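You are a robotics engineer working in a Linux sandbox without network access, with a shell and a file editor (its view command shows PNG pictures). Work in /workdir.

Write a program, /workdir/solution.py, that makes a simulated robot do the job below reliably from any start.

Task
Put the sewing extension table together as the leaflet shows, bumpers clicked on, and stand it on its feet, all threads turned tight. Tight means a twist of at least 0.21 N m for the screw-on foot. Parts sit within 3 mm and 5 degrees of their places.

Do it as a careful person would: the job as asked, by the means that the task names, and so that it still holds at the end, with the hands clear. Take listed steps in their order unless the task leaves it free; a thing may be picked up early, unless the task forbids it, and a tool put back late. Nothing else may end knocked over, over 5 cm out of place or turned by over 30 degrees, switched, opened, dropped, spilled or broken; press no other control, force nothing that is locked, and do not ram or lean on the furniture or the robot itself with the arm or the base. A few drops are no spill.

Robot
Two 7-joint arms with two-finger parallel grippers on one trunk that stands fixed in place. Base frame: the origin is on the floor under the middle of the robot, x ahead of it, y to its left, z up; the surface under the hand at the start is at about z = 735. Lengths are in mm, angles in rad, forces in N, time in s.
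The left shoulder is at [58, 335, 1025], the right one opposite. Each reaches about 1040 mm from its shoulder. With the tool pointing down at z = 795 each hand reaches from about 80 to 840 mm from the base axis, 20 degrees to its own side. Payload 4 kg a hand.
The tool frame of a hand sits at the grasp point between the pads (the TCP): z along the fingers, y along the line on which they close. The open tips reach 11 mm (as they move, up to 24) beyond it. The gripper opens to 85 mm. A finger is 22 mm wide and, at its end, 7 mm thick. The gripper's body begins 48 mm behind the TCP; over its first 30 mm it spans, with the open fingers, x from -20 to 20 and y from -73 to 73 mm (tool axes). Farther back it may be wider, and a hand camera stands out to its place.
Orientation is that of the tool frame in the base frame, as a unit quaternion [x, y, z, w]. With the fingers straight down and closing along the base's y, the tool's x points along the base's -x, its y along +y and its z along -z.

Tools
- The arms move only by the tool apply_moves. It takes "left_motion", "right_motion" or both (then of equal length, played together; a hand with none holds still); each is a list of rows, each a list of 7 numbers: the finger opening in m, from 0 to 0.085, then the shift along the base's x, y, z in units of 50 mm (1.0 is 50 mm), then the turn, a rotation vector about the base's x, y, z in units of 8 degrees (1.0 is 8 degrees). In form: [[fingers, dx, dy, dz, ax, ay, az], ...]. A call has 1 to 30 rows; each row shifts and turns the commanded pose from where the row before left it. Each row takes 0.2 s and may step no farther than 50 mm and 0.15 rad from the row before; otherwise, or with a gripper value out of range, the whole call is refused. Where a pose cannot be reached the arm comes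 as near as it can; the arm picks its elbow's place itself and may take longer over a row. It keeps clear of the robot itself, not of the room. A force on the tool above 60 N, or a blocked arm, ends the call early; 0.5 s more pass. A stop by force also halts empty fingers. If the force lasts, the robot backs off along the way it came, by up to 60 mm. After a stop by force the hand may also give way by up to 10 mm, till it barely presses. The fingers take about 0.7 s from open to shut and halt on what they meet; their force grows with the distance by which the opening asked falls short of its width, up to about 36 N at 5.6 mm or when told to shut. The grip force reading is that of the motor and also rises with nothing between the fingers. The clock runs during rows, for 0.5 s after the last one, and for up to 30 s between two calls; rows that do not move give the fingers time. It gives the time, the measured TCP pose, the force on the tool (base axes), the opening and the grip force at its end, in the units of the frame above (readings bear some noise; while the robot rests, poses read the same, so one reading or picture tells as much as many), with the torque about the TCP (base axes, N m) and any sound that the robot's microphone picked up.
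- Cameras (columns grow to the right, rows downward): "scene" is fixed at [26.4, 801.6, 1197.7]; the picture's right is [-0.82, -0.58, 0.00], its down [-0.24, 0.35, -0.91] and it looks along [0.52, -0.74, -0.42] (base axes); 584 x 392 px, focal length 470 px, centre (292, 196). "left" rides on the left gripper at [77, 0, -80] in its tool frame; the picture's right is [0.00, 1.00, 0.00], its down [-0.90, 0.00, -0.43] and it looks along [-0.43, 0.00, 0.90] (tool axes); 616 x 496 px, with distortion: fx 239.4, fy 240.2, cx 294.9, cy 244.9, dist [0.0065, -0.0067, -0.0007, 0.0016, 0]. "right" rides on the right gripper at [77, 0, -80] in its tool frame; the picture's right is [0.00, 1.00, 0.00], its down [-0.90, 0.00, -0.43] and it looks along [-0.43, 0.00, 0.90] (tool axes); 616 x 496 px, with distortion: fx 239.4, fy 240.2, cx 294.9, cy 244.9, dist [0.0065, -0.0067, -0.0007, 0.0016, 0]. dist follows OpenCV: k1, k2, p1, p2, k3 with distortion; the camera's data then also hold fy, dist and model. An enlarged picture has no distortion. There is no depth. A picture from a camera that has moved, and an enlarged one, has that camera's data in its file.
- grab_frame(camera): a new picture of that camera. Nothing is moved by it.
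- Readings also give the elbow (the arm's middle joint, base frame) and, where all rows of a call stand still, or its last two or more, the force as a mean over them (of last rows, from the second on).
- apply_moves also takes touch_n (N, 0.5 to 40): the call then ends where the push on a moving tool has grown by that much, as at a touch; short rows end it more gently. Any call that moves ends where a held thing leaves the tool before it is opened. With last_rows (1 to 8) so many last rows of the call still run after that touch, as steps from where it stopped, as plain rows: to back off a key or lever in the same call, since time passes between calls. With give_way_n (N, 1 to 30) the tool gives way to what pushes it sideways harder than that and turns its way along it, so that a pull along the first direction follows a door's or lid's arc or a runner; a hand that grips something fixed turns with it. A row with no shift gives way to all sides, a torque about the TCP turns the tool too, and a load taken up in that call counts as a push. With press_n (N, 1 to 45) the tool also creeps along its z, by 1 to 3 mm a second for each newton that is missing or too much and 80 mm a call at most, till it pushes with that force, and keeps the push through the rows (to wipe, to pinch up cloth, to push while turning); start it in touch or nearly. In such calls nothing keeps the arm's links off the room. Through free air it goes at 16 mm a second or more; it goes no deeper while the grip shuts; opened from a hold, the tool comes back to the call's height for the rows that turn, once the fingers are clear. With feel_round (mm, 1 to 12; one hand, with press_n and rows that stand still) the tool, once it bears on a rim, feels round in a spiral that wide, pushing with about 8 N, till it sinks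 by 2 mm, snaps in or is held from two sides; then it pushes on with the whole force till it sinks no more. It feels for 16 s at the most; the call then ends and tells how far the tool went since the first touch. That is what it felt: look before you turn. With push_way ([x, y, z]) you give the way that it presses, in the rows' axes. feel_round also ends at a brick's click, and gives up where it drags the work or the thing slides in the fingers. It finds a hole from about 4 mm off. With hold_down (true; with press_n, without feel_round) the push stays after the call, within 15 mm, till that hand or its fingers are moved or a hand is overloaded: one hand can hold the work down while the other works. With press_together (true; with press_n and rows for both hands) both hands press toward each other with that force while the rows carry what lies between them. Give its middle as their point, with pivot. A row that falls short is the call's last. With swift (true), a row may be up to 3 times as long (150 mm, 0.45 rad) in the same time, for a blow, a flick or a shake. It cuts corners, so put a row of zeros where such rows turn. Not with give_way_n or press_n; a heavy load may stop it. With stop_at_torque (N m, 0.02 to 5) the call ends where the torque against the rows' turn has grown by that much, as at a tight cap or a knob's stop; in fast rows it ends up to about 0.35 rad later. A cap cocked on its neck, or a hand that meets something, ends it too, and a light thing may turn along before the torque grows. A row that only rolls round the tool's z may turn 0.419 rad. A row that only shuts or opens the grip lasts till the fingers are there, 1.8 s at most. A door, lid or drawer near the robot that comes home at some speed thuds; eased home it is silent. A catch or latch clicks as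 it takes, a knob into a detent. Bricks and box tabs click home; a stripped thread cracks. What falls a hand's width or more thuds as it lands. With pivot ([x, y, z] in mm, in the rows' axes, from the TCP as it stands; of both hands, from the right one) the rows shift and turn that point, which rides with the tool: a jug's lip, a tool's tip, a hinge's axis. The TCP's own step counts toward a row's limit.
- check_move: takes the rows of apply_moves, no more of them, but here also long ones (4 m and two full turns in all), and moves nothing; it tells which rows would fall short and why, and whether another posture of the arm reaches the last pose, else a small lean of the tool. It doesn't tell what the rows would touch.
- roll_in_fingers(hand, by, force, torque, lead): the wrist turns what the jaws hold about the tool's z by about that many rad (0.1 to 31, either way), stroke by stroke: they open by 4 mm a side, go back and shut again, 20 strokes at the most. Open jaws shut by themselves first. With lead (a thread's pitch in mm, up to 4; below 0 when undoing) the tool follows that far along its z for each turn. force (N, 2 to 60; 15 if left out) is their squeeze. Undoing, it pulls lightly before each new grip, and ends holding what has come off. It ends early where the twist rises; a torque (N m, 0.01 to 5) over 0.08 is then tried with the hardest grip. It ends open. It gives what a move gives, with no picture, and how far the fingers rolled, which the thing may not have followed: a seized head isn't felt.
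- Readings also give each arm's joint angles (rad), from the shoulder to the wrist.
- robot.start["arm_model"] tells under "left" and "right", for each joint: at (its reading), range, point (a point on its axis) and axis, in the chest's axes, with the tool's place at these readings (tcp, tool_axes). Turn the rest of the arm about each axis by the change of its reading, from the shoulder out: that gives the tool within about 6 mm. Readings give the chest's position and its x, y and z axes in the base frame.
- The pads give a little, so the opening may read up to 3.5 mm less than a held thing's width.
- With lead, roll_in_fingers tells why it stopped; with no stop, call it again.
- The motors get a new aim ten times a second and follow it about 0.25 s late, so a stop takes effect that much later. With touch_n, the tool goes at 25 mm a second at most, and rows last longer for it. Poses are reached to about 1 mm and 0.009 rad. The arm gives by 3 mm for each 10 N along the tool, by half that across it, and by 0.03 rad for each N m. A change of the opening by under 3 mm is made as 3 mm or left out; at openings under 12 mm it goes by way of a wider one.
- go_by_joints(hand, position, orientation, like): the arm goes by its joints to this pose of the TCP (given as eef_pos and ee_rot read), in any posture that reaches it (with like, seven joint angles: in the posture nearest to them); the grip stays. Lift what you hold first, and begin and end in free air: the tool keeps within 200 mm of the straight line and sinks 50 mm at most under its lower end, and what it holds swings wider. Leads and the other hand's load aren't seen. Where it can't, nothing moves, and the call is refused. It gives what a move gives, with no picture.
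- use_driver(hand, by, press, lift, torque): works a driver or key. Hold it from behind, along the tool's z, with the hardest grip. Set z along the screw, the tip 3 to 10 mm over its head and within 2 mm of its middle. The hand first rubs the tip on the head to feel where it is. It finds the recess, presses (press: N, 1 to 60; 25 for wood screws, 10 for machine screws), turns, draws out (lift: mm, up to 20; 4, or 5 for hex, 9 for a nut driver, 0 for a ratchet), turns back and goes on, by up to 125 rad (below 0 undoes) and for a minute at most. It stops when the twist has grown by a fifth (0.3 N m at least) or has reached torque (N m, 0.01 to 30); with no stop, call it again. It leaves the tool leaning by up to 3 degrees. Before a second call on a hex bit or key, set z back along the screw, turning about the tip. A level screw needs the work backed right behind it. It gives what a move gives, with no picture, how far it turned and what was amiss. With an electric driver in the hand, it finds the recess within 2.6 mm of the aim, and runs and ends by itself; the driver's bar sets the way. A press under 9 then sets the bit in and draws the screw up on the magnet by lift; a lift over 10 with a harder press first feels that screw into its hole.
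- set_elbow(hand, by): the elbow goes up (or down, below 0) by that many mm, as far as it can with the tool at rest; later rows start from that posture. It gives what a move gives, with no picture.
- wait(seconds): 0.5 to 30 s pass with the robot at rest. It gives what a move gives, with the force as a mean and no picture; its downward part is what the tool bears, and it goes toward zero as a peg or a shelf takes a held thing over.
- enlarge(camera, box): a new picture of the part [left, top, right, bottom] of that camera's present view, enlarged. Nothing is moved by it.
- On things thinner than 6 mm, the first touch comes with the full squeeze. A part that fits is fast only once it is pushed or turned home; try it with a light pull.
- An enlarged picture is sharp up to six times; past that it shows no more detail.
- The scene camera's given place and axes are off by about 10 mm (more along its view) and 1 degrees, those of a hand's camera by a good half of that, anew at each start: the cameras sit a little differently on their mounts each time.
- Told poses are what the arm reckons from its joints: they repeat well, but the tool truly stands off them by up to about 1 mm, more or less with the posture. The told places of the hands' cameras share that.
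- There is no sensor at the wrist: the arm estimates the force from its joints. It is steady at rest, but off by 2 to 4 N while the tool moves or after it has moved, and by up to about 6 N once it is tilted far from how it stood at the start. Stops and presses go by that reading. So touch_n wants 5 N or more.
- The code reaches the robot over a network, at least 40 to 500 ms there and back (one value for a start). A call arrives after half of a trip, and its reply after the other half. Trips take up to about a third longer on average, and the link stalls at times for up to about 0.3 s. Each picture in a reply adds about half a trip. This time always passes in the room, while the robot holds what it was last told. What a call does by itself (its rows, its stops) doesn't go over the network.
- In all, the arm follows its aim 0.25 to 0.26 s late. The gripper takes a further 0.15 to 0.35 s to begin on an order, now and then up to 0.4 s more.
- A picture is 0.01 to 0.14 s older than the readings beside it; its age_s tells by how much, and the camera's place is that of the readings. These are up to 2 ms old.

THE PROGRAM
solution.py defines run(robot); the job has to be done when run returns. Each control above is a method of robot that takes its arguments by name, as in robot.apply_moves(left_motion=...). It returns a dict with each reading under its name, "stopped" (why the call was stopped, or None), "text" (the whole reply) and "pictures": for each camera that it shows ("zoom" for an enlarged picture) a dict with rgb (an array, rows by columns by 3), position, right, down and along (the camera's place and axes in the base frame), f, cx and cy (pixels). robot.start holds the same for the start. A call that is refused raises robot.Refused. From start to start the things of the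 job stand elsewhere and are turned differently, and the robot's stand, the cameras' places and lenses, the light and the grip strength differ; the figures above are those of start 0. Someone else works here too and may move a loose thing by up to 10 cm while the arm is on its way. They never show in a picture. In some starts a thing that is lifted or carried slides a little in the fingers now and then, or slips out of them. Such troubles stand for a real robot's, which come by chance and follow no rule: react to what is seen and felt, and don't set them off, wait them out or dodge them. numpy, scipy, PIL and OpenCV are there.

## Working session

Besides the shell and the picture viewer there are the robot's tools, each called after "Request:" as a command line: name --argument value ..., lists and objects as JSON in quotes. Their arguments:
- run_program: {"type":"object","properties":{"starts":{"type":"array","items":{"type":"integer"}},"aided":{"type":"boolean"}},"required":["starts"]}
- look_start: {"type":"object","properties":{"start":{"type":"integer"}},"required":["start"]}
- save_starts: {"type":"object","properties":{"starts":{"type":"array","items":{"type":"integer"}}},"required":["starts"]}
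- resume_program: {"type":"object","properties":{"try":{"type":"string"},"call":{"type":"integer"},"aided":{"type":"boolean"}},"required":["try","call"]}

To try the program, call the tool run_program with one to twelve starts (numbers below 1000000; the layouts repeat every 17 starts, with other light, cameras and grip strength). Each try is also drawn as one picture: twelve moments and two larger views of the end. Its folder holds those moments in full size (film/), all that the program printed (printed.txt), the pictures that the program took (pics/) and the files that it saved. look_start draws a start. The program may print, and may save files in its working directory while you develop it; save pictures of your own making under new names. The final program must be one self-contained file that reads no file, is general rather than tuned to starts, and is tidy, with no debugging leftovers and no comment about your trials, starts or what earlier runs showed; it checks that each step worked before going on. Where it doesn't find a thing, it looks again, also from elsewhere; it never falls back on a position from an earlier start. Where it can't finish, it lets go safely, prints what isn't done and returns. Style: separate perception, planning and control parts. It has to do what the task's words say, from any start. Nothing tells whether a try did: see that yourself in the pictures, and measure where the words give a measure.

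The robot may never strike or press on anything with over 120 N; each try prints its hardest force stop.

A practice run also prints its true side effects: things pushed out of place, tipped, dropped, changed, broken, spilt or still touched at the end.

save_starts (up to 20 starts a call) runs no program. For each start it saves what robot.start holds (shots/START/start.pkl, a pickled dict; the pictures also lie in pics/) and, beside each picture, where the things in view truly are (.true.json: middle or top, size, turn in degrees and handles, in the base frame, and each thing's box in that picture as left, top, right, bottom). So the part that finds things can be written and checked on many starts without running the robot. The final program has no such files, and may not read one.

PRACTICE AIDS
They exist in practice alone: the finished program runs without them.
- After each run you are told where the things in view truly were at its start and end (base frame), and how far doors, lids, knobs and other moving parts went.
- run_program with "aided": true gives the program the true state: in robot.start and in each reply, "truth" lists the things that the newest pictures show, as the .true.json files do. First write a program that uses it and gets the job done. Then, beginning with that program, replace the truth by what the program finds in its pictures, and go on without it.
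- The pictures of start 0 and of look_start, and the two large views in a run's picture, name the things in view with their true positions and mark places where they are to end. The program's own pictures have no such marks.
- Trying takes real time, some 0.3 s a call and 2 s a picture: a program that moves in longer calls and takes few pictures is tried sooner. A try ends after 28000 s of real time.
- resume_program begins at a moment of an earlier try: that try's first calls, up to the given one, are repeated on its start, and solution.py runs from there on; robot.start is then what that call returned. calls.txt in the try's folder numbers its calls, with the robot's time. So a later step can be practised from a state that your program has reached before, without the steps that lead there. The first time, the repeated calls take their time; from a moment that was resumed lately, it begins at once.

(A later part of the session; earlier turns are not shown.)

```bash
cd /workdir && cat dev/src/24_searching.py dev/src/26_locating.py
```

```text
# ======================================================================================
# Perception: searching the bench
# ======================================================================================

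class Plan:
    """A level grid over the bench, on to which pictures are laid."""

    def __init__(self, centre, half, step):
        xs, ys = (np.arange(-h, h + step / 2, step) for h in half)
        self.points = centre.put(np.stack(np.meshgrid(xs, ys, [0.0], indexing="ij"), axis=-1)[:, :, 0])
        self.centre, self.step = centre, step

    def blend(self, views, tint, rise, respond):
        """The mean response of the views at a height above the grid, and how many see each point."""
        total, count = 0.0, 0.0
        for view in views:
            pixels = view.project(self.points + rise * Z)
            free = cv2.erode(view.sample("free", pixels), np.ones((5, 5)))[..., None]
            total = total + free * np.atleast_3d(respond(view.sample(tint, pixels)))
            count = count + free
        return total / (count + 0.5), count[..., 0]


def search_outline(shape, views, height, yaws):
    """The level pose at a height where a shape's outline best matches the pictures."""
    plan, kernel_half = Plan(Pose((480, 50, height)), (440, 720), 4.0), int(length(shape.points).max() / 4) + 2

    def rise(image):
        slopes = np.stack(np.gradient(cv2.GaussianBlur(image, (0, 0), 1.2)), axis=-1)
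        return slopes / (length(slopes)[..., None] + 0.02)

    slopes = plan.blend(views, shape.tint, 0, rise)[0].astype(np.float32)
    best = (-np.inf, None)
    for yaw in yaws:
        matrix = turn(yaw * Z)
        cells = tuple(np.round(shape.points @ matrix.T / plan.step).astype(int)[:, :2].T + kernel_half)
        score = 0
        for axis in range(2):
            kernel = np.zeros((2 * kernel_half + 1,) * 2, np.float32)
            kernel[cells] = -(shape.outward @ matrix.T)[:, axis]
            score = score + cv2.filter2D(slopes[..., axis], -1, kernel, borderType=cv2.BORDER_CONSTANT)
        if score.max() > best[0]:
            best = (score.max(), Pose(plan.points[np.unravel_index(score.argmax(), score.shape)], matrix))
    return best[1]


def find_board(views):
    guess = search_outline(BOARD_SHAPE, views, BENCH_HEIGHT + BOARD_THICKNESS, np.arange(-30, 31, 1.5) * DEG)
    return fit_shape(BOARD_SHAPE, guess, views, (14, 10, 7, 5), ON_A_FLOOR)


def find_top(views, height):
    guess = search_outline(TOP_SHAPE, views, height, np.arange(0, 360, 3) * DEG)
    return fit_shape(TOP_SHAPE, guess, views, (14, 10, 7, 5), ON_A_FLOOR)


def leaflet_pose(board, setback, yaw):
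    return board @ Pose((setback, 0, -BOARD_THICKNESS), turn(yaw * Z) @ turn(LEAFLET_LEAN * Y))


def leaflet_room(pose, left=-900, right=900):
    """The room that a leaflet takes up between two ends, with some to spare."""
    return Box.spanning((-6, 200), (left - 15, right + 15), (-100, LEAFLET_HEIGHT + 10)).moved(pose)


def find_leaflet(board, views):
    """The room taken up by the leaning plane on which the views agree about a print; None if there is none."""
    step = 7.0
    ys, span = np.arange(-480, 481, step), int(LEAFLET_WIDTH / step)
    grid = np.stack(np.meshgrid([0.0], ys, np.arange(50, LEAFLET_HEIGHT, step), indexing="ij"), axis=-1)[0]

    def agreement(setback, yaw):
        """For each place along the plane, how well the views agree over a leaflet's width."""
        points, total, squares, count = leaflet_pose(board, setback, yaw).put(grid), 0.0, 0.0, 0.0
        for view in views:
            pixels = view.project(points)
            free, image = cv2.erode(view.sample("free", pixels), np.ones((3, 3))), view.sample("dark", pixels)
            detail = free * np.tanh(8 * (cv2.GaussianBlur(image, (0, 0), 0.7) - cv2.GaussianBlur(image, (0, 0), 2)))
            total, squares, count = total + detail, squares + detail ** 2, count + free
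        columns = ((total ** 2 - squares - 0.04 * count * (count - 1)) / (count ** 2 + 1)).mean(axis=1)
        return ndimage.uniform_filter1d(columns, span, mode="constant")

    views = sorted(views, key=lambda view: -view.sees(leaflet_pose(board, 260, 0).put(grid[20:-20])).sum())[:10]
    best = 270.0, 0.0
    for setbacks, yaws in ((spread(-80, 80, 7), spread(-21, 21, 3)), (spread(-6, 6, 2), spread(-2, 2, 1))):
        best = max(itertools.product(best[0] + setbacks, best[1] + yaws * DEG), key=lambda guess: agreement(*guess).max())
    printed = agreement(*best)
    if printed.max() < 0.02:
        return None
    middles = ys[printed > 0.98 * printed.max()]
    return leaflet_room(leaflet_pose(board, *best), middles[0] - LEAFLET_WIDTH / 2, middles[-1] + LEAFLET_WIDTH / 2)


def calibrate(camera, top, views):
    """Finds how a camera sits on its mount, and its colour cast, from views of the top."""
    fit = fit_shape(TOP_SHAPE, top, views, (12, 8, 5, 3, 2, 1, 1), (FREE, FREE, 3, 0.002, 0.002, 1), camera=camera)
    face, colours = fit.pose.put([(x, y, 0) for x in range(-100, 21, 20) for y in range(-60, 61, 20)]), []
    for view in views:
        columns, rows = view.project(face)[view.sees(face)].round().astype(int).T
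        colours += [colour / colour.mean() for colour in view.rgb[rows, columns] if 60 < colour.max() < 245]
    if colours:
        camera.white = np.median(colours, axis=0).astype(np.float32)
    return fit


def find_spots(plan, views, tint, radius, longest, rises, most):
    """The points, strongest first, where the views agree on a spot of a tint and size."""
    width, span = (2 * int(size / plan.step) + 1 for size in (radius, longest))
    disc = cv2.getStructuringElement(cv2.MORPH_ELLIPSE, (width, width)).astype(np.float32)

    def stand_out(image):
        excess = np.minimum(*(cv2.morphologyEx(image, cv2.MORPH_TOPHAT, np.ones(line, np.uint8))
                              for line in ((span, 3), (3, span))))
        return cv2.filter2D(np.tanh(excess / (5 * LEAST_CONTRAST[tint])), -1, disc / disc.sum())

    volume = np.array([plan.blend(views, tint, rise, stand_out)[0][..., 0] for rise in rises])
    strength, layer = volume.max(axis=0), volume.argmax(axis=0)
    strength = cv2.GaussianBlur(strength, (0, 0), 0.25 * radius / plan.step)
    peaks = (strength > 0.1) & (strength == ndimage.maximum_filter(strength, width + 2))
    points = plan.points[peaks] + np.array(rises)[layer[peaks], None] * Z
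    return points[np.argsort(-strength[peaks])[:most]]


def resting_poses(scene, kind, point):
    """The ways in which a round part may rest near a point, each with its freedom."""
    ups = (Z,) if len(kind.solids) == 1 else (Z, -Z)
    floors = {round(scene.floor_at(point + shift), 1) for shift in 12 * circle(8)}
    for floor in floors:
        for up in ups:
            yield Pose(point, axes(up, X)).at_height(floor + kind.height / 2), (FREE, FREE, 0.5, 0.02, 0.02, FIXED)
        for way in circle(8)[:4 * len(ups)]:
            yield Pose(point, axes(way, Z)).at_height(floor + kind.width / 2), (0.5, FREE, FREE, 1, 0.03, FIXED)
    if len(floors) > 1:
        downhill = unit(-sum(way * scene.floor_at(point + 15 * way) for way in circle(16)))
        for up in ups:
            tipped = Pose(point, axes(up, downhill)).turned(30 * DEG * np.cross(Z, downhill))
            yield tipped.at_height(np.mean(list(floors)) + 0.6 * kind.height), (FREE, FREE, 3, 0.1, 0.15, FIXED)


def merit(fit):
    return fit.match * fit.contrast ** 0.25 if fit.count > 15 else 0.0


def recognise(scene, kind, point, views, reaches):
    """The best fit of a round part near a point."""
    views = sorted((view for view in views if view.sees(point[None])[0]), key=lambda view: view.grain(point))[:5]
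    return max((fit_shape(SHAPES[kind], guess, views, reaches, freedom)
                for guess, freedom in resting_poses(scene, kind, point)), key=merit)


def find_round_parts(scene, plan, views, kind, wanted):
    rises = np.array([-BOARD_THICKNESS, 0]) + min(kind.width, kind.height) / 2
    spots = find_spots(plan, views, kind.tint, kind.width / 2, max(kind.width, kind.height), rises, 30)
    spots = [spot for spot in spots if gap(scene.things(), spot[None]) > 4]
    return [recognise(scene, kind, spot, views, (14, 9, 5, 3, 2)) for spot in spots[:2 * wanted + 4]]


def find_braces(plan, views):
    """Fits a brace to each pair of dark spots that lie as far apart as its holes."""
    spots, fits = find_spots(plan, views, "dark", BRACE_HOLE_RADIUS, 10, (-1, 3, 8, 13), 100), []
    for a, b in itertools.combinations(spots, 2):
        if abs(length(b - a) - np.ptp(BRACE_HOLES)) < 4:
            guess = Pose((a + b) / 2, axes(np.cross(b - a, np.cross(Z, b - a)), b - a)).shifted(-BRACE.height / 2 * Z)
            near = [view for view in views if view.sees(guess.p[None])[0]]
            if fit_shape(SHAPES[BRACE], guess, near, (3,), (3, 3, 2, 0.01, 0.02, 0.02)).match > 0.25:
                fits.append(fit_shape(SHAPES[BRACE], guess, views, (4, 3, 2, 2), (5, 5, 5, 0.3, 0.1, 0.1)))
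    return fits
# ======================================================================================
# Perception: locating the top and the parts
# ======================================================================================

SOME_MERIT, GOOD_MERIT = 0.5, 0.8
HOLE_MARK = 0.18
SEAT_TOLERANCE = 2.8


def locate_top(scene, guess, views, screens=(), leeway=5.0):
    """The top's pose, found from a guess that is about `leeway` off; None if the views do not show it there."""
    attitude, tilt = Pose(R=guess.R), 0.01 if is_on_its_feet(guess) else FIXED
    reaches = [reach for reach in (24, 16, 9, 6, 3, 2, 1, 1) if reach < 3 + 2 * leeway]
    fit = fit_shape(Assembly(scene, attitude), Pose(guess.p), views, reaches,
                    (leeway, leeway, 0.6, tilt, tilt, leeway / 200), screens)
    note("top", fit, (fit.pose.p - guess.p), turn_of(fit.pose.R)[2] / DEG)
    return fit.pose @ attitude if fit.match > 0.6 and fit.count > 25 and fit.doubt < 0.8 else None


def search_top(scene, views, screens=()):
    """The top's pose, wherever it lies on its face or, once put together, stands; None if it is not found."""
    top = locate_top(scene, scene.top, views, screens, leeway=20)
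    top = top or locate_top(scene, find_top(views, scene.board.p[2] + PLATE).pose, views, screens)
    if top is None and scene.is_assembled():
        standing = upside_down(find_top(views, scene.board.p[2] + TABLE_HEIGHT).pose.shifted(-PLATE * Z))
        return locate_top(scene, standing, views, screens)
    return top


def list_loose_parts(scene, views):
    """Notes in the scene the parts that are neither fitted nor held, as far as the views show them."""
    plan, scene.loose = Plan(scene.board, WORK_AREA, 2.0), []
    for kind in (BUMPER, LEG, BRACE, FOOT):
        wanted = scene.missing(kind)
        if wanted == 0:
            continue
        fits = find_braces(plan, views) if kind is BRACE else find_round_parts(scene, plan, views, kind, wanted)
        for fit in sorted(fits, key=merit, reverse=True):
            ruled_out = any(length(fit.pose.p - point) < 12 for point in scene.blanks)
            if (scene.missing(kind) and merit(fit) > (GOOD_MERIT if ruled_out else SOME_MERIT)
                    and gap(scene.things(), fit.pose.p[None]) > 3):
                # From afar, squat parts look much alike however they lie: a closer look will tell.
                scene.loose.append(Part(kind, fit.pose if kind.reversible else Pose(fit.pose.p)))


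def closed_end(kind, pose, views, screens):
    """The direction of a part's end without a hole, as far as an end shows; otherwise None."""
    sightings = []
    for end, view in itertools.product((-1, 1), views):
        face = pose.shifted(end * pose.z * kind.height / 2)
        rings = face.put(np.array([1.5, 0.36 * kind.width])[:, None, None] * circle(12))
        squareness = end * face.z @ unit(view.pose.p - face.p)
        covered = hidden(screens, view.pose.p, rings, 0.5)
        if squareness > 0.25 and view.sees(rings).all() and not covered.any():
            middle, rim = np.median(view.read("dark", rings), axis=1)
            sightings.append((squareness, end, abs(middle - rim)))
    if not sightings:
        return None
    _, end, mark = max(sightings)
    note("ends", np.array(sightings).ravel())
    return pose.z * (-end if mark > HOLE_MARK else end)


def upside_down(pose):
    return pose.turned(np.pi * pose.x)


def examine_round_part(scene, part, views):
    shape, screens = SHAPES[part.kind], scene.things(but=part)

    def best_of(guesses, reaches):
        fits = [(fit_shape(shape, guess, views, reaches, freedom, screens), freedom) for guess, freedom in guesses]
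        return max(fits, key=lambda entry: merit(entry[0]))

    fit, _ = best_of([(part.pose, PROPPED), *resting_poses(scene, part.kind, part.pose.p)],
                     (14, 9, 5, 3, 2))
    way = None if part.kind.reversible else closed_end(part.kind, fit.pose, views, screens + scene.surfaces())
    way = fit.pose.z * np.sign(fit.pose.z @ part.pose.z + 1e-9) if way is None else way
    guesses = [(guess if guess.z @ way > 0 else upside_down(guess), freedom)
               for guess, freedom in resting_poses(scene, part.kind, fit.pose.p)]
    fit, freedom = best_of(guesses, (6, 4, 3, 2))
    if merit(fit) < GOOD_MERIT:
        free = fit_shape(shape, fit.pose, views, (6, 4, 3, 2), PROPPED, screens)
        if merit(free) > 1.5 * merit(fit):
            fit, freedom = free, PROPPED
    return fit_shape(shape, fit.pose, views, (2, 1.5), freedom, screens)


def examine_brace(scene, part, views):
    shape, screens = SHAPES[BRACE], scene.things(but=part)
    fit = fit_shape(shape, part.pose, views, (5, 4, 3, 2, 1.5), (FREE, FREE, 5, 0.3, 0.1, 0.1), screens)
    if abs(fit.pose.x[2]) > 1 * DEG or abs(fit.pose.y[2]) > 6 * DEG:
        return fit
    flat = Pose(fit.pose.p, axes(Z, fit.pose.x))
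    return fit_shape(shape, flat, views, (2, 1.5, 1), (FREE, FREE, 2, FIXED, FIXED, 0.1), screens)


def examine(scene, part, views):
    """A loose part's pose as close views show it; None if it is not there."""
    fit = (examine_brace if part.kind is BRACE else examine_round_part)(scene, part, views)
    if merit(fit) < SOME_MERIT or fit.doubt > 2.5:
        return None
    return upside_down(fit.pose) if part.kind.reversible and fit.pose.z[2] < 0 else fit.pose


def locate_load(kind, pose, view, freedom):
    """Fits the held part in one view. The fit's pose is in the tool frame."""
    fit = fit_shape(SHAPES[kind], view.tool @ pose, [view], (4, 3, 2, 1, 1), freedom)
    fit.pose = view.tool.inverse() @ fit.pose
    return fit


def apparent_shift(kind, camera, before, after):
    """How far a held part has moved between two poses, across the line of sight of the hand's camera."""
    eye, start, end = camera.pose(Pose()).p, before.put(kind.skin), after.put(kind.skin)
    ahead = start[:, 0] > -20
    return length(np.cross(end - start, unit(start - eye))[ahead]).max()


def offset_from_seat(scene, seat, views):
    """How far a part lies from its seat, in the top's frame; None if it does not show there."""
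    pose = scene.top @ seat.pose
    screens = placed([solid for other in scene.seats if other.filled and other is not seat
                      for solid in placed(other.kind.solids, other.pose)], scene.top)
    fit = fit_shape(SHAPES[seat.kind], pose, views, (8, 5, 3, 2, 1), (0.4, 0.4, 10, 0.005, 0.005, 0.005), screens)
    note("seat", seat.kind.name, fit, pose.take(fit.pose.p))
    return pose.take(fit.pose.p) if merit(fit) > SOME_MERIT else None


def is_seated(scene, seat, views):
    """Whether a part shows on its seat. One that is still to be driven home may stand higher."""
    offset = offset_from_seat(scene, seat, views)
    highest = SEAT_TOLERANCE + (0 if seat.home else seat.kind.drive)
    return offset is not None and length(level(offset)) < SEAT_TOLERANCE and -4 < offset[2] < highest
```

```bash
cd /workdir && cat dev/src/30_routes.py dev/src/32_grips.py dev/src/34_transfers.py dev/src/35_lookouts.py
```

```text
# ======================================================================================
# Planning: room and routes
# ======================================================================================

LOOKOUT_HEIGHT = BENCH_HEIGHT + 265
TRUNK = Box.spanning((-150, 120), (-280, 280), (0, 1100))


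def downward(point, facing):
    """A tool pose with the fingers straight down and the camera toward `facing`."""
    return Pose(point, axes(-Z, facing))


def park_pose(arm):
    """Where a hand waits: drawn in, and on the left, where there is no wall, also swung aside."""
    bearing, facing = (40 * DEG, -Y) if arm.side == "left" else (0.0, Y)
    return downward(level(arm.chain.shoulder) + 290 * heading(bearing) + (LOOKOUT_HEIGHT + 20) * Z, facing)


def carry_pose(scene, pose, skin):
    """The pose straight above a given one in which hand and load clear all that stands about."""
    if scene.board is None:
        return pose
    lowest = pose.put(skin)[:, 2].min()
    return pose.shifted(Z * max(0.0, scene.clear_height() - lowest))


def arm_gap(arm, joints, other_joints):
    """The room between the two arms, hands and cameras included."""
    def balls(chain, posture):
        hand = chain.forward(posture)[0].put([(0, 0, -20), (0, 30, -75), (0, -30, -75), (0, 0, -140),
                                              (55, 0, -108), (35, 0, -180)])
        return np.vstack([chain.bones(posture), hand])
    mine, theirs = balls(arm.chain, joints), balls(arm.other.chain, other_joints)
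    return length(mine[:, None] - theirs).min() - 2 * ARM_RADIUS


class Router:
    """Finds ways through free air for one arm, with what it holds."""

    def __init__(self, scene, arm):
        self.scene, self.arm = scene, arm
        self.skin = arm.skin()
        self.walls = [TRUNK]
        if scene.board is None:
            self.walls.append(Box.spanning((150, 1500), (-1500, 1500), (0, BENCH_HEIGHT + 190)))
        else:
            self.walls += scene.keep_off() + scene.surfaces() + scene.things()

    def room(self, joints):
        tool = self.arm.chain.forward(joints)[0]
        return min(gap(self.walls, tool.put(self.skin)), arm_gap(self.arm, joints, self.arm.other.joints))

    def is_clear(self, start, end, need):
        count = int(abs(end - start) @ (40, 40, 10, 30, 15, 15, 8)) + 3
        return all(self.room(joints) > need for joints in np.linspace(start, end, count)[1:-1])

    def stages(self, start, end, stray=100.0):
        """Splits a swing into stages in which the tool keeps near a straight line."""
        path = np.array([self.arm.chain.forward(joints)[0].p for joints in np.linspace(start, end, 7)])
        sag = path[[0, -1], 2].min() - path[:, 2].min()
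        if max(length(path - np.linspace(path[0], path[-1], 7)).max(), 4 * sag) < stray:
            return [end]
        middle = (start + end) / 2
        return self.stages(start, middle, stray) + self.stages(middle, end, stray)

    def route(self, start, end, need=None, depth=2):
        """Postures that lead from start to end with room to spare; None if none is found."""
        chain = self.arm.chain
        if need is None:
            need = min(12.0, self.room(start) - 2, self.room(end) - 2)
        if self.is_clear(start, end, need):
            return self.stages(start, end)
        if depth == 0:
            return None
        middle = (start + end) / 2
        tool = chain.forward(middle)[0]
        inward = unit(level(chain.shoulder + 380 * X - tool.p))
        for rise, pull in ((30, 0), (30, 60), (90, 0), (90, 120), (160, 160)):
            via = chain.reach(tool.shifted(rise * Z + pull * inward), middle)
            if via is not None and self.room(via) > need:
                first = self.route(start, via, need, depth - 1)
                second = first and self.route(via, end, need, depth - 1)
                if second:
                    return first + second
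        return None
# ======================================================================================
# Planning: grips
# ======================================================================================

FLOOR_ROOM = 1.5        # left between the finger tips and what lies under them
SLACKS = (8.0, 4.0)     # left between each open finger and the part
MOST_LEAN = 61 * DEG
GRIP_DEPTH = {BUMPER: 5.0, BRACE: 2.4, LEG: 4.0, FOOT: 6.9}     # of the finger tips below the middle


@dataclass
class Grip:
    tool: Pose          # where the tool takes the part
    part: Pose          # the part in the tool frame
    width: float        # between the pads
    slack: float
    up: np.ndarray      # the direction in the part's frame that points up when it is let go
    turns_left: int = 0
    cost: float = 0.0

    @property
    def opening(self):
        return self.width + 2 * self.slack


def is_ready(part):
    """Whether a part stands as it will be fitted."""
    return angle_between(part.pose.z, Z) < 4 * DEG


def facings(kind, frame):
    """The ways in which an upright part's x may point within a frame without changing its look."""
    return [frame.x, -frame.x] if kind is BRACE else circle(24)


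def upright_grips(part):
    """Sets of grips from which a part can be fitted, best first. Those in a set differ only in their facing."""
    kind = part.kind
    # A brace is held a little off its middle, so that the hand's camera sees the hole at its front.
    for slack, offset in itertools.product(SLACKS, (30, 50, 0, -30) if kind is BRACE else (0,)):
        tool = downward((offset, 0, tip_reach(kind.width) - GRIP_DEPTH[kind]), X)
        yield [Grip(Pose(part.pose.p, axes(Z, facing)) @ tool, tool.inverse(), kind.width, slack, Z)
               for facing in facings(kind, part.pose)]


def grip_frames(part):
    """Ways to come at a part: a pose of the part that looks like its own, the tool's axes in it, and a cost."""
    pose = part.pose
    if part.kind is BRACE:
        for sign, offset, roll, lean in itertools.product((-1, 1), range(-90, 91, 30), (0, 8, -8, 15, -15), (0, 15, -15)):
            frame = downward(offset * X, sign * X).turned(roll * DEG * X).turned(lean * DEG * Y)
            yield pose, frame, abs(offset) / 15 + abs(roll) / 6 + abs(lean) / 10
        return
    if abs(pose.z[2]) > np.cos(6 * DEG):
        ways = [(Pose(pose.p, axes(pose.z, facing)), Y) for facing in circle(16)]
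    else:
        ways = [(Pose(pose.p, axes(pose.z, Z)), across) for across in (Y, -Y, Z, -Z)[:4 if abs(pose.z[2]) < 0.2 else 2]]
    for (pose, across), lean in itertools.product(ways, np.array([0, 15, -15, 30, -30, 38, -38, 45, -45, 52, -52]) * DEG):
        down = np.cross(across, np.cross(across, Z @ pose.R))
        yield pose, Pose(R=axes(down, np.cross(across, down))).turned(lean * across), 4 * abs(lean) + 5 * lean ** 4


def resting_ups(kind, across):
    """The directions in a part's frame that may point up when it is set down from a grip.

    Each comes with the number of quarter turns that the part then still needs.
    """
    if kind is BRACE:
        return [(np.cross(X, across) * np.sign(across[1]), 0)]
    lying = [(X, 1), (-X, 1)]
    return lying if abs(across[2]) > 0.5 else [(Z, 0), (-Z, 0 if kind.reversible else 2)] + lying


def extent(kind, way):
    """How far a part reaches from its middle along a direction of its frame."""
    return (kind.skin @ way).max()


def contact_points(kind, frame):
    """For each pad, the points of a part on which it can bear, in a frame with the tool's axes."""
    body = kind.solids[0]
    if kind is BRACE:
        return frame.take(np.array([[(frame.p[0], y, z) for z in spread(-3.5, 3.5, 0.5)] for y in (-11, 11)]))
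    if abs(frame.y[2]) > 0.5:
        return frame.take(np.vstack([share * body.half[0] * circle(16) for share in (0.6, 0.85)]))[None]
    return frame.take(body.pose.put(np.clip(spread(-1, 1, 0.05) * body.half[2], -9, 9)[:, None] * Z))[None]


def deepest_grip(kind, frame, floors, width, slack):
    """Slides the tool from a frame at the part to where its pads cover most while its tips clear the floors.

    All is in the part's frame. Gives the tool's pose and the share of a full hold.
    """
    alongs = [0.0] if kind is BRACE else spread(-12, 12, 1.5)
    along, depth = (grid.reshape(-1, 1, 1) for grid in np.meshgrid(alongs, spread(-8, 12, 0.5)))
    tips = along * X + depth * Z
    corners = np.array([(x, sign * y, 0) for x in (-PAD_HALF_WIDTH, 0, PAD_HALF_WIDTH) for sign in (-1, 1)
                        for y in (width / 2, width / 2 + 7, width / 2 + slack + 7)])
    clear = np.min([floor.distance(frame.put(tips + corners)).min(axis=1) for floor in floors], axis=0) >= FLOOR_ROOM
    contacts = contact_points(kind, frame)
    inside = np.minimum(PAD_HALF_WIDTH - abs(contacts[..., 0] - along), depth - contacts[..., 2])
    hold = np.clip(inside / 2, 0, 1).mean(axis=2).min(axis=1) * clear
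    best = np.argmax(hold - 0.004 * abs(along).ravel())
    return Pose(frame.put(tips[best, 0] - tip_reach(width) * Z), frame.R), hold[best]


def free_grips(scene, part):
    """The grips by which a part can be shifted or turned, best first."""
    kind, grips = part.kind, []
    for pose, frame, cost in grip_frames(part):
        width, floors = 2 * extent(kind, frame.y), placed(scene.surfaces(), pose.inverse())
        for (up, turns_left), slack in itertools.product(resting_ups(kind, frame.y), SLACKS):
            last_lean = angle_between(-frame.z, up)
            if last_lean > MOST_LEAN:
                continue
            last_floor = Box.spanning((-300, 300), (-300, 300), (-50, 0)).moved(resting_frame(kind, up, frame.y))
            tool, hold = deepest_grip(kind, frame, floors + [last_floor], width, slack)
            if hold > 0.25:
                grips.append(Grip(pose @ tool, tool.inverse(), width, slack, up, turns_left,
                                  cost + 12 * (1 - hold) - 0.5 * slack + 5 * last_lean ** 4))
    return sorted(grips, key=lambda grip: (grip.turns_left, grip.cost))


def resting_frame(kind, up, across):
    """The floor's frame in that of a part which rests with a direction up."""
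    return Pose(-up * extent(kind, -up), axes(up, across))
# ======================================================================================
# Planning: which hand takes which part where
# ======================================================================================

EASY_RADIUS = 470.0     # the distance from its shoulder at which a hand works best


@dataclass
class Transfer:
    """The carrying of one part by one hand."""

    arm: "Arm"
    part: Part
    grip: Grip
    seat: Seat
    direct: bool        # whether the part goes straight on to its seat, or is set down first
    receiver: "Arm"     # the arm that is to fit it
    first_sight: Pose = None
    failures: int = 0


class Berths:
    """Rates the poses in which an arm could work, coming down on them from above."""

    def __init__(self, scene, arm, but=None, other_joints=None):
        self.scene, self.arm = scene, arm
        self.things, self.surfaces = scene.things(but) + scene.keep_off() + [TRUNK], scene.surfaces()
        self.other_joints = arm.other.chain.reach(park_pose(arm.other)) if other_joints is None else other_joints

    def posture(self, tool):
        """The joint angles above a pose, if the arm can go down to it without nearing the other one."""
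        chain = self.arm.chain
        low = chain.reach(tool)
        high = None if low is None else chain.reach(carry_pose(self.scene, tool, hand_skin(30)))
        if high is None or abs(high - low).max() > 0.7:
            return None
        return high if min(arm_gap(self.arm, joints, self.other_joints) for joints in (low, high)) > 15 else None

    def cost(self, tool, opening):
        """How awkward a pose is for a hand with this opening; infinite if it is out of the question."""
        joints = self.posture(tool)
        if joints is None:
            return np.inf
        points = tool.put(hand_skin(opening))
        room = min(gap(self.things, points + rise * Z) for rise in (0, 15, 35, 70))
        if room < 2.5 or gap(self.surfaces, points) < 0.5:
            return np.inf
        return 40 / room + 0.5 * abs(joints - self.arm.joints)[4:].sum() + (strain(self.arm, tool.p) / 150) ** 2

    def best(self, tools, opening, extra=lambda tool: 0.0):
        """The least awkward of some poses; None if none will do."""
        costs = [self.cost(tool, opening) for tool in tools]
        costs = [cost + extra(tool) if cost < np.inf else cost for cost, tool in zip(costs, tools)]
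        return tools[int(np.argmin(costs))] if min(costs, default=np.inf) < np.inf else None


def strain(arm, point):
    """How far a point lies from where an arm works best."""
    return abs(length(level(point - arm.chain.shoulder)) - EASY_RADIUS)


def awkwardness(scene, arm, part, seat):
    return strain(arm, part.pose.p) ** 4 + strain(arm, scene.top.put(seat.pose.p)) ** 4


def seated_tool(scene, seat, facing, part_in_tool):
    """The tool's pose when a held part is in its seat with its x toward `facing`."""
    return Pose(scene.top.put(seat.pose.p), axes(Z, facing)) @ part_in_tool.inverse()


def plan_mounting(scene, transfer):
    """The tool's pose in which a part is best put on its seat; None if there is none."""
    seat, grip, berths = transfer.seat, transfer.grip, Berths(scene, transfer.arm, but=transfer.part)
    tools = [seated_tool(scene, seat, facing, grip.part) for facing in facings(seat.kind, scene.top)]
    if seat.kind is FOOT:
        tools = [tool for tool in tools if berths.posture(tool) is not None]
        rolls = {tool: free_roll(berths, tool, grip.opening) for tool in tools}
        return berths.best([tool for tool in tools if rolls[tool] > 2], grip.opening, lambda tool: -10 * rolls[tool])
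    return berths.best(tools, grip.opening, lambda tool: -tool.x @ unit(level(scene.top.p - tool.p)))


def free_spots(scene, transfer):
    """Points on level floors with room round them, best for both arms of a transfer first."""
    grid = scene.board.put([(x, y, 0) for x in spread(-125, 125, 25) for y in spread(-350, 350, 25)])
    things = scene.things(but=transfer.part) + scene.keep_off()
    room = np.min([solid.distance(grid + 10 * Z) for solid in things], axis=0)
    costs = [max(strain(transfer.receiver, point) - 90, 0) + max(strain(transfer.arm, point) - 160, 0)
             + 0.03 * length(point - transfer.part.pose.p) + max(60 - length(point - transfer.part.pose.p), 0)
             - min(space, 120) for point, space in zip(grid, room)]
    for point in grid[np.argsort(costs)]:
        floors = [scene.floor_at(point + shift) for shift in (22 if transfer.part.kind is BRACE else 36) * circle(8)]
        if np.ptp(floors) < 0.5:
            yield level(point) + floors[0] * Z


def plan_setting_down(scene, transfer):
    """The tool's pose in which a part is best set down; None if there is none."""
    kind, grip = transfer.part.kind, transfer.grip
    berths, receiving = (Berths(scene, arm, but=transfer.part) for arm in (transfer.arm, transfer.receiver))
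    resting = resting_frame(kind, grip.up, grip.part.R[1]).inverse()
    for spot in itertools.islice(free_spots(scene, transfer), 60):
        tools = []
        for facing in circle(12) @ scene.board.R.T:
            pose = Pose(spot, axes(Z, facing)) @ resting
            points = pose.put(kind.skin)
            if (gap(berths.things, points) > 6 and gap(berths.surfaces, points) > -0.3
                    and any(receiving.posture(downward(spot + 30 * Z, way)) is not None for way in (facing, -facing))):
                tools.append(pose @ grip.part.inverse())
        best = berths.best(tools, grip.opening)
        if best is not None:
            return best
    return None


def plan_fitting(scene, arm, part, seat):
    """A transfer that takes a part straight to a seat; None if the arm cannot do that."""
    berths = Berths(scene, arm, but=part)
    for grips in upright_grips(part):
        costs = [berths.cost(grip.tool, grip.opening) for grip in grips]
        transfer = Transfer(arm, part, grips[int(np.argmin(costs))], seat, True, arm)
        if min(costs) < np.inf and plan_mounting(scene, transfer) is not None:
            return transfer
    return None


def receiver_for(scene, arms, part, seat):
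    """The arm that is best able to put a part on a seat; None if neither is."""
    for arm in sorted(arms, key=lambda arm: strain(arm, scene.top.put(seat.pose.p))):
        if any(plan_mounting(scene, Transfer(arm, part, grips[0], seat, True, arm)) for grips in upright_grips(part)):
            return arm
    return None


def plan_shifting(scene, arms, part, seat):
    """A transfer that turns a part toward upright, or takes it to a better place; None if there is none."""
    receiver = receiver_for(scene, (arms[0], arms[0].other), part, seat)
    if receiver is None:
        return None
    berths = [Berths(scene, arm, but=part) for arm in arms]
    for _, grips in itertools.groupby(free_grips(scene, part), key=lambda grip: grip.turns_left):
        options = [(grip.cost + each.cost(grip.tool, grip.opening), Transfer(each.arm, part, grip, seat, False, receiver))
                   for grip in grips for each in berths]
        for cost, transfer in sorted(options, key=lambda option: option[0])[:6]:
            if cost < np.inf and plan_setting_down(scene, transfer) is not None:
                return transfer
    return None


def plan_for(scene, arms, part, seats):
    """The best transfer of one part by one of the arms, the first of the seats being preferred."""
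    if is_ready(part):
        for seat in seats:
            for arm in sorted(arms, key=lambda arm: awkwardness(scene, arm, part, seat)):
                transfer = plan_fitting(scene, arm, part, seat)
                if transfer:
                    return transfer
    return plan_shifting(scene, arms, part, seats[0])


def plan_next(scene, arms, kind):
    """The next transfer toward filling the seats of a kind; None if there is none."""
    parts, seats = [part for part in scene.loose if part.kind is kind], scene.open_seats(kind)
    costs = np.array([[min(awkwardness(scene, arm, part, seat) for arm in arms) for seat in seats]
                      for part in parts]).reshape(len(parts), len(seats))
    pairs = [(parts[i], seats[j]) for i, j in zip(*optimize.linear_sum_assignment(costs))]
    for part, seat in sorted(pairs, key=lambda pair: -pair[0].pose.p[1]):
        transfer = plan_for(scene, arms, part, [seat] + [other for other in seats if other is not seat])
        if transfer:
            return transfer
    return None
# ======================================================================================
# Planning: where to look from
# ======================================================================================

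def survey_poses(arm, middle):
    """Poses from which a hand's camera covers its own half of the work area."""
    side = np.sign(arm.chain.shoulder[1])
    places = [(-75, 405, 12), (75, 405, 12), (75, 205, 0), (-75, 205, 0), (-75, 5, 0), (75, 5, 0)]
    return [downward(middle + (x, side * y, 0), -side * Y).turned(side * lean * DEG * X) for x, y, lean in places]


def calibration_poses(scene, arm):
    """Poses that show the top from many sides, in the order of the wrist's roll."""
    router, options = Router(scene, arm), []
    for facing, lean in itertools.product(circle(12), (0 * X, X, -X, Y, -Y)):
        frame = axes(-Z, facing) @ turn(20 * DEG * lean)
        pose = Pose(scene.top.p - frame @ (265 * unit(Z - 0.12 * X) + arm.camera.mount.p), frame)
        joints = arm.chain.reach(pose)
        if joints is not None and router.room(joints) > 20:
            options.append((pose, joints))
    chosen = options[len(options) // 2:][:1]
    while len(chosen) < min(8, len(options)):
        chosen.append(max(options, key=lambda new: min(
            length(new[0].x - old.x) + 2.5 * length(new[0].z - old.z) for old, _ in chosen)))
    return [pose for pose, _ in sorted(chosen, key=lambda option: option[1][6])]


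def plan_lookouts(scene, transfer):
    """Three poses in a row that show a loose part from close by; None if there are none."""
    arm, part = transfer.arm, transfer.part
    berths, options = Berths(scene, arm), []
    above = level(part.pose.p) + (scene.clear_height() + tip_reach(30)) * Z
    inward = unit(level(arm.chain.shoulder - above)) * np.sign(length(level(arm.chain.shoulder - above)) - EASY_RADIUS)
    grip_facing = unit(np.cross(Z, transfer.grip.tool.y))
    for angle, pull in itertools.product(np.arange(12) * 30 * DEG, (0, 30, 60, 90)):
        middle = downward(above + pull * inward, turn(angle * Z) @ grip_facing)
        seen = middle.take(part.pose.p)
        if -10 < seen[0] < 100:
            options.append((min(angle, 2 * np.pi - angle) + pull / 40, middle))
    for _, middle in sorted(options, key=lambda option: option[0]):
        poses = [middle.shifted(shift * middle.y) for shift in (60, -60, 0)]
        postures = [berths.posture(pose) for pose in poses]
        if (all(berths.cost(pose, transfer.grip.opening) < np.inf for pose in poses)
                and np.ptp(postures, axis=0).max() < 1):
            return poses
    return None
```

```bash
cd /workdir && cat dev/src/36_strokes.py dev/src/38_hauls.py dev/src/40_arms.py
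```

```text
# ======================================================================================
# Planning: screwing
# ======================================================================================

PITCH = 1.25
ROLL_STEP = 0.15
ROLLING_OPENING = FOOT.width + 8
CAGE_OPENING = FOOT.width + 3
LEAST_HOLD_DISTANCE = 240.0


def free_roll(berths, tool, opening):
    """How far the tool can roll clockwise from a pose by its last joint."""
    arm, joints = berths.arm, berths.arm.chain.reach(tool)
    sense = np.sign(arm.chain.forward(joints)[2][6] @ tool.z)
    most = arm.chain.high[6] - joints[6] if sense > 0 else joints[6] - arm.chain.low[6]
    for roll in np.arange(0, most, 2 * ROLL_STEP):
        points = tool.turned(roll * tool.z).put(hand_skin(opening))
        if (gap(berths.things, points) < 2
                or arm_gap(arm, joints + sense * roll * np.eye(7)[6], berths.other_joints) < 15):
            return max(roll - 2 * ROLL_STEP, 0.0)
    return most


def over_foot(scene, seat, facing):
    """The tool's pose round a foot on its stud, with the pads reaching past its underside."""
    return downward(scene.top.put(seat.pose.p) + Z * (tip_reach(FOOT.width) - FOOT.height / 2 - 1), facing)


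@dataclass
class Screwing:
    """One hand turns a foot while the other keeps the top from turning along."""

    arm: "Arm"
    facing: np.ndarray      # where the turning hand's camera points at the start of a stroke, in the top's frame
    stroke: float
    held: Seat
    held_facing: np.ndarray


def plan_screwing(scene, arms, seat):
    """The best way to screw a foot home; None if there is none."""
    options = []
    for arm, held, sign in itertools.product(arms, scene.seats, (-1, 1)):
        away = held.pose.p - seat.pose.p
        if held.kind is not FOOT or length(away) < LEAST_HOLD_DISTANCE:
            continue
        hold = over_foot(scene, held, sign * scene.top.R @ away)
        hold_berths = Berths(scene, arm.other)
        if hold_berths.cost(hold, FOOT.width + 2 * SLACKS[0]) == np.inf:
            continue
        berths = Berths(scene, arm, other_joints=arm.other.chain.reach(hold))
        for facing in circle(24):
            tool = over_foot(scene, seat, scene.top.R @ facing)
            if berths.cost(tool, ROLLING_OPENING) < np.inf:
                stroke = free_roll(berths, tool, ROLLING_OPENING)
                room = arm_gap(arm, arm.chain.reach(tool), berths.other_joints)
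                cost = -stroke - min(room, 100) / 50 + (strain(arm, tool.p) + strain(arm.other, hold.p)) / 200
                options.append((cost, Screwing(arm, facing, stroke, held, sign * unit(away))))
    options = [option for option in options if option[1].stroke > 1.2]
    return min(options, key=lambda option: option[0])[1] if options else None
# ======================================================================================
# Planning: turning the table over
# ======================================================================================
# The table is dragged to where there is room, tipped on to a long side, and tipped again on to its feet.

SIDE_LEAN = 99.1 * DEG      # on a long side, it rests on the top's edge and on two feet
BACK_OFF = 60.0             # the straight way in to a grip and out of it
TABLE_PARTS = [Part(seat.kind, seat.pose) for seat in Scene().seats]
TABLE_SKIN = np.vstack([solid.skin(25) for solid in TOP_SOLIDS]
                       + [part.pose.put(FOOT.skin) for part in TABLE_PARTS if part.kind is FOOT])


@dataclass
class Haul:
    """One hand moves the table by a leg or a brace."""

    arm: "Arm"
    tool: Pose          # in the top's frame
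    width: float
    path: list          # the poses of the top

    @property
    def opening(self):
        return self.width + 2 * SLACKS[0]

    def tools(self):
        return [top @ self.tool for top in self.path]


def backed_off(tool, distance=BACK_OFF):
    return tool.shifted(-distance * tool.z)


def table_solids(but=None):
    return TOP_SOLIDS + [solid for part in TABLE_PARTS if part is not but for solid in part.solids()]


def rolled(top, way, angle):
    """The poses through which the table rolls over its edges toward a level direction."""
    count, floor, path = int(angle / (2 * DEG)) + 1, top.put(TABLE_SKIN)[:, 2].min(), [top]
    step = np.cross(Z, way) * angle / count
    for _ in range(count):
        edge = TABLE_SKIN[path[-1].turned(step / 2).put(TABLE_SKIN)[:, 2].argmin()]
        pose = path[-1].turned(step, about=path[-1].put(edge))
        path.append(pose.shifted(Z * (floor - pose.put(TABLE_SKIN)[:, 2].min())))
    return path


def slid(start, end):
    """The poses through which the table slides and turns between two poses."""
    shift, vector = end.p - start.p, turn_of(end.R @ start.R.T)
    count = int(max(length(shift) / 8, length(vector) / (2.5 * DEG))) + 1
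    return [start.shifted(share * shift).turned(share * vector) for share in np.linspace(0, 1, count + 1)]


@functools.lru_cache(maxsize=None)
def corner_grips(side):
    """Tool poses in the top's frame that take a leg or a foot of one long side from outside, with their widths."""
    grips, slopes = [], {LEG: (-26, -20, -14, 30, 37), FOOT: (50, 60, 68, 76, 84)}
    for part in (part for part in TABLE_PARTS if part.kind in slopes and side * part.pose.p[1] > 0):
        others, width = table_solids(but=part), part.kind.width
        for slope, sign in itertools.product(np.array(slopes[part.kind]) * DEG, (-1, 1)):
            frame = axes(-side * np.cos(slope) * Y - np.sin(slope) * Z, sign * Z)
            middles = part.pose.p + np.outer(spread(-8, 8, 1) if part.kind is LEG else [-2.5], Z)
            tools = [Pose(middle - 14 * frame[:, 2], frame) for middle in middles]
            rooms = [min([gap(others, tool.put(hand_skin(width)))]
                         + [gap(others, backed_off(tool, back).put(hand_skin(width + 2 * SLACKS[0])))
                            for back in (0, 15, 30)]) for tool in tools]
            if max(rooms) > 2:
                grips.append((tools[int(np.argmax(rooms))], width))
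    return grips


def brace_grips():
    """Tool poses in the top's frame that take a brace from above."""
    return [downward(part.pose.p + (tip_reach(BRACE.width) - 2) * Z, facing)
            for part in TABLE_PARTS if part.kind is BRACE for facing in (X, -X)]


def haul_cost(scene, haul):
    """How awkward a haul is for its arm; infinite if the arm cannot do it with room to spare."""
    arm, tools, skin = haul.arm, haul.tools(), hand_skin(haul.opening)
    first, last = backed_off(tools[0]), backed_off(tools[-1])
    way = ([(carry_pose(Scene(scene.board, haul.path[0]), first, skin), haul.path[0]), (first, haul.path[0])]
           + list(zip(tools, haul.path))[:-1:4]
           + [(tools[-1], haul.path[-1]), (last, haul.path[-1]),
              (carry_pose(Scene(scene.board, haul.path[-1]), last, skin), haul.path[-1])])
    parked, walls, postures, room = arm.other.chain.reach(park_pose(arm.other)), scene.keep_off() + [TRUNK], [], 60.0
    for tool, top in way:
        joints = arm.chain.reach(tool, postures[-1] if postures else None)
        if joints is None or (postures and abs(joints - postures[-1]).max() > 0.8):
            return np.inf
        postures.append(joints)
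        bones, hand = arm.chain.bones(joints)[20:], tool.put(skin)
        room = min(room, gap(walls, hand, room), arm_gap(arm, joints, parked), 2 * gap(scene.ground(), hand),
                   gap(walls[:-1] + scene.ground() + placed(TOP_SOLIDS, top), bones, 200) - ARM_RADIUS)
        if room < 8:
            return np.inf
    margin = min((postures - arm.chain.low).min(), (arm.chain.high - postures).min())
    return 30 / room + 0.3 / (margin + 0.1) + 0.3 * abs(np.diff(postures, axis=0)).sum() + 0.1 * abs(postures[0] - arm.joints).max()


def best_haul(scene, hauls):
    """The least awkward of some hauls, with its cost."""
    return min(((haul_cost(scene, haul), haul) for haul in hauls), key=lambda option: option[0], default=(np.inf, None))


def has_room(scene, path):
    return all(gap(scene.keep_off(), top.put(TABLE_SKIN)) > 4 for top in path[::3] + path[-1:])


def is_on_board(scene, top, margin):
    """Whether the table's feet are over the board, with some to spare."""
    feet = scene.board.take(top.put([part.pose.p for part in TABLE_PARTS if part.kind is FOOT]))
    return np.all(abs(feet[:, :2]) < BOARD_HALF - margin)


def plan_tipping(scene, arms, top, way, angle):
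    """The best haul that tips the table toward a direction, with its cost."""
    path = rolled(top, way, angle)
    if not (has_room(scene, path) and is_on_board(scene, path[-1], 12)):
        return np.inf, None
    side = -1 if is_on_its_face(top) and top.y @ way > 0 or top.y[2] < -0.5 else 1
    return best_haul(scene, [Haul(arm, *grip, path) for arm in arms for grip in corner_grips(side)])


def plan_from_face(scene, arms, top):
    """The first of the two hauls that turn over a table which lies on its face, with the cost of both."""
    options = [(np.inf, None)]
    for way in (top.y, -top.y):
        on_side = rolled(top, way, SIDE_LEAN)[-1]
        cost = plan_tipping(scene, arms, on_side, way, np.pi - SIDE_LEAN)[0]
        if cost < np.inf:
            first_cost, haul = plan_tipping(scene, arms, top, way, SIDE_LEAN)
            options.append((cost + first_cost, haul))
    return min(options, key=lambda option: option[0])


def plan_dragging(scene, arms):
    """A haul that drags the table to, or toward, a place where it can be turned over; None if there is none."""
    places = [scene.board @ Pose((0, y, PLATE)) for y in (-40, -100, -160, 30, 100)]
    costs = [plan_from_face(scene, arms, place)[0] for place in places]
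    note("places", np.array(costs))
    if min(costs) == np.inf:
        return None
    place = places[int(np.argmin(costs))]
    paths = [slid(scene.top, goal) for goal in (place, place.turned(np.pi * Z))]
    for share in (1, 0.7, 0.4):
        parts = [path[:int(share * len(path)) + 1] for path in paths if len(path) < min(map(len, paths)) + 15]
        cost, haul = best_haul(scene, [Haul(arm, tool, BRACE.width, path) for path in parts if has_room(scene, path)
                                       for arm in arms for tool in brace_grips()])
        if cost < np.inf:
            return haul
    return None


def plan_haul(scene, arms):
    """The next haul toward standing the table on its feet; None if there is none."""
    if is_on_its_face(scene.top):
        cost, haul = plan_from_face(scene, arms, scene.top)
        return haul if cost < np.inf else plan_dragging(scene, arms)
    onward = unit(level(scene.top.z))
    for way, angle in ((onward, np.pi - SIDE_LEAN), (-onward, SIDE_LEAN)):
        cost, haul = plan_tipping(scene, arms, scene.top, way, angle)
        if cost < np.inf:
            return haul
    return None
# ======================================================================================
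# Control: the arms
# ======================================================================================

SHIFT_UNIT, TURN_UNIT, MOST_ROWS = 50.0, 8 * DEG, 30
TOUCH = 8.0


class Link:
    """The robot's calls, its newest readings and what it has heard."""

    def __init__(self, robot):
        self.robot, self.readings, self.sounds = robot, robot.start, []

    def call(self, name, **arguments):
        reply = getattr(self.robot, name)(**arguments)
        if "left_eef_pos" in reply:
            self.readings = reply
        self.sounds += [line for line in reply["text"].splitlines() if line.startswith("heard")]
        return reply


class Arm:
    """One arm with its hand and camera."""

    def __init__(self, link, side):
        self.link, self.side, self.other = link, side, None
        self.chain = Chain(link.readings, side)
        self.camera = Camera(link.readings["pictures"][side], self.pose)
        self.asked_opening = min(self.opening, FULLY_OPEN)
        self.load = None    # the transfer under way

    def reading(self, name):
        return np.array(self.link.readings[f"{self.side}_{name}"], float)

    @property
    def pose(self):
        return Pose(self.reading("eef_pos"), Rotation.from_quat(self.reading("ee_rot")).as_matrix())

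    @property
    def joints(self):
        return self.reading("joint angles")

    @property
    def opening(self):
        return float(self.reading("opening"))

    def skin(self):
        """Points on the hand and its load, in the tool frame."""
        points = hand_skin(self.opening)
        return points if self.load is None else np.vstack([points, self.load.grip.part.put(self.load.part.kind.skin)])

    def row(self, shift=np.zeros(3), vector=np.zeros(3)):
        return [self.asked_opening / 1000, *map(float, shift / SHIFT_UNIT), *map(float, vector / TURN_UNIT)]

    def rows(self, start, end, pace=40.0, turn_pace=0.1):
        shift, vector = end.p - start.p, turn_of(end.R @ start.R.T)
        count = int(max(length(shift) / pace, length(vector) / turn_pace)) + 1
        return [self.row(shift / count, vector / count)] * count

    def play(self, rows, **options):
        """Runs rows of motion. Gives the reason if they were stopped."""
        for first in range(0, len(rows), MOST_ROWS):
            motion = {f"{self.side}_motion": rows[first:first + MOST_ROWS]}
            stopped = self.link.call("apply_moves", **motion, **options)["stopped"]
            if stopped:
                return stopped
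        return None

    def move(self, pose, pace=40.0, **options):
        """Goes straight to a pose."""
        return self.play(self.rows(self.pose, pose, pace), **options)

    def shift(self, shift, pace=40.0, **options):
        return self.move(self.pose.shifted(shift), pace, **options)

    def set_fingers(self, opening):
        opening = float(np.clip(opening, 0, FULLY_OPEN))
        if opening != self.asked_opening:
            self.asked_opening = opening
            self.play([self.row()])

    def swing_to(self, joints, pose=None):
        """Goes by the joints to a posture, or else straight to its pose. Gives the reason if it was stopped."""
        pose = pose or self.chain.forward(joints)[0]
        try:
            return self.link.call("go_by_joints", hand=self.side, position=pose.p.tolist(), like=joints.tolist(),
                                  orientation=Rotation.from_matrix(pose.R).as_quat().tolist())["stopped"]
        except self.link.robot.Refused as refusal:
            note("REFUSED", self.joints, joints, str(refusal))
            if abs(joints - self.joints).max() < 0.3:
                return self.move(pose)
            return self.swing_to((self.joints + joints) / 2) or self.swing_to(joints, pose)

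    def look(self, point=None, radius=None):
        """A picture: the whole view, or an enlargement of a ball about a point."""
        if point is None:
            picture = self.link.call("grab_frame", camera=self.side)["pictures"][self.side]
            self.camera.note(picture, self.pose)
        else:
            lens, seen = self.camera.lens, self.camera.pose(self.pose).take(point)
            ring = lens.project(seen + radius * circle(8) @ axes(seen, X).T)
            half = np.clip(np.ptp(ring, axis=0) / 2, lens.size / 12, lens.size / 2)
            centre = np.clip(ring.mean(axis=0), half, lens.size - half)
            box = [*map(float, centre - half), *map(float, centre + half)]
            picture = self.link.call("enlarge", camera=self.side, box=box)["pictures"]["zoom"]
        return View(picture, self.camera, self.opening, (self.other.pose, self.other.opening))


def make_arms(robot):
    link = Link(robot)
    left, right = Arm(link, "left"), Arm(link, "right")
    left.other, right.other = right, left
    return left, right


def rise(scene, arm):
    above = carry_pose(scene, arm.pose, arm.skin())
    if above.p[2] > arm.pose.p[2] + 15:
        arm.move(above, pace=25)


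def travel(scene, arm, pose):
    """Takes the tool through free air to a pose at or above carrying height."""
    goal = arm.chain.reach(pose)
    if goal is None:
        raise Setback(f"the {arm.side} hand cannot reach there")
    route = Router(scene, arm).route(arm.joints, goal)
    if route is None:
        raise Setback(f"no free way for the {arm.side} hand")
    for joints in route:
        stopped = arm.swing_to(joints, pose if joints is goal else None)
        if stopped:
            raise Setback(f"the {arm.side} hand was stopped on its way: {stopped}")


def park(scene, arm):
    pose = park_pose(arm)
    if length(arm.pose.p - pose.p) > 20:
        rise(scene, arm)
        travel(scene, arm, pose)
```

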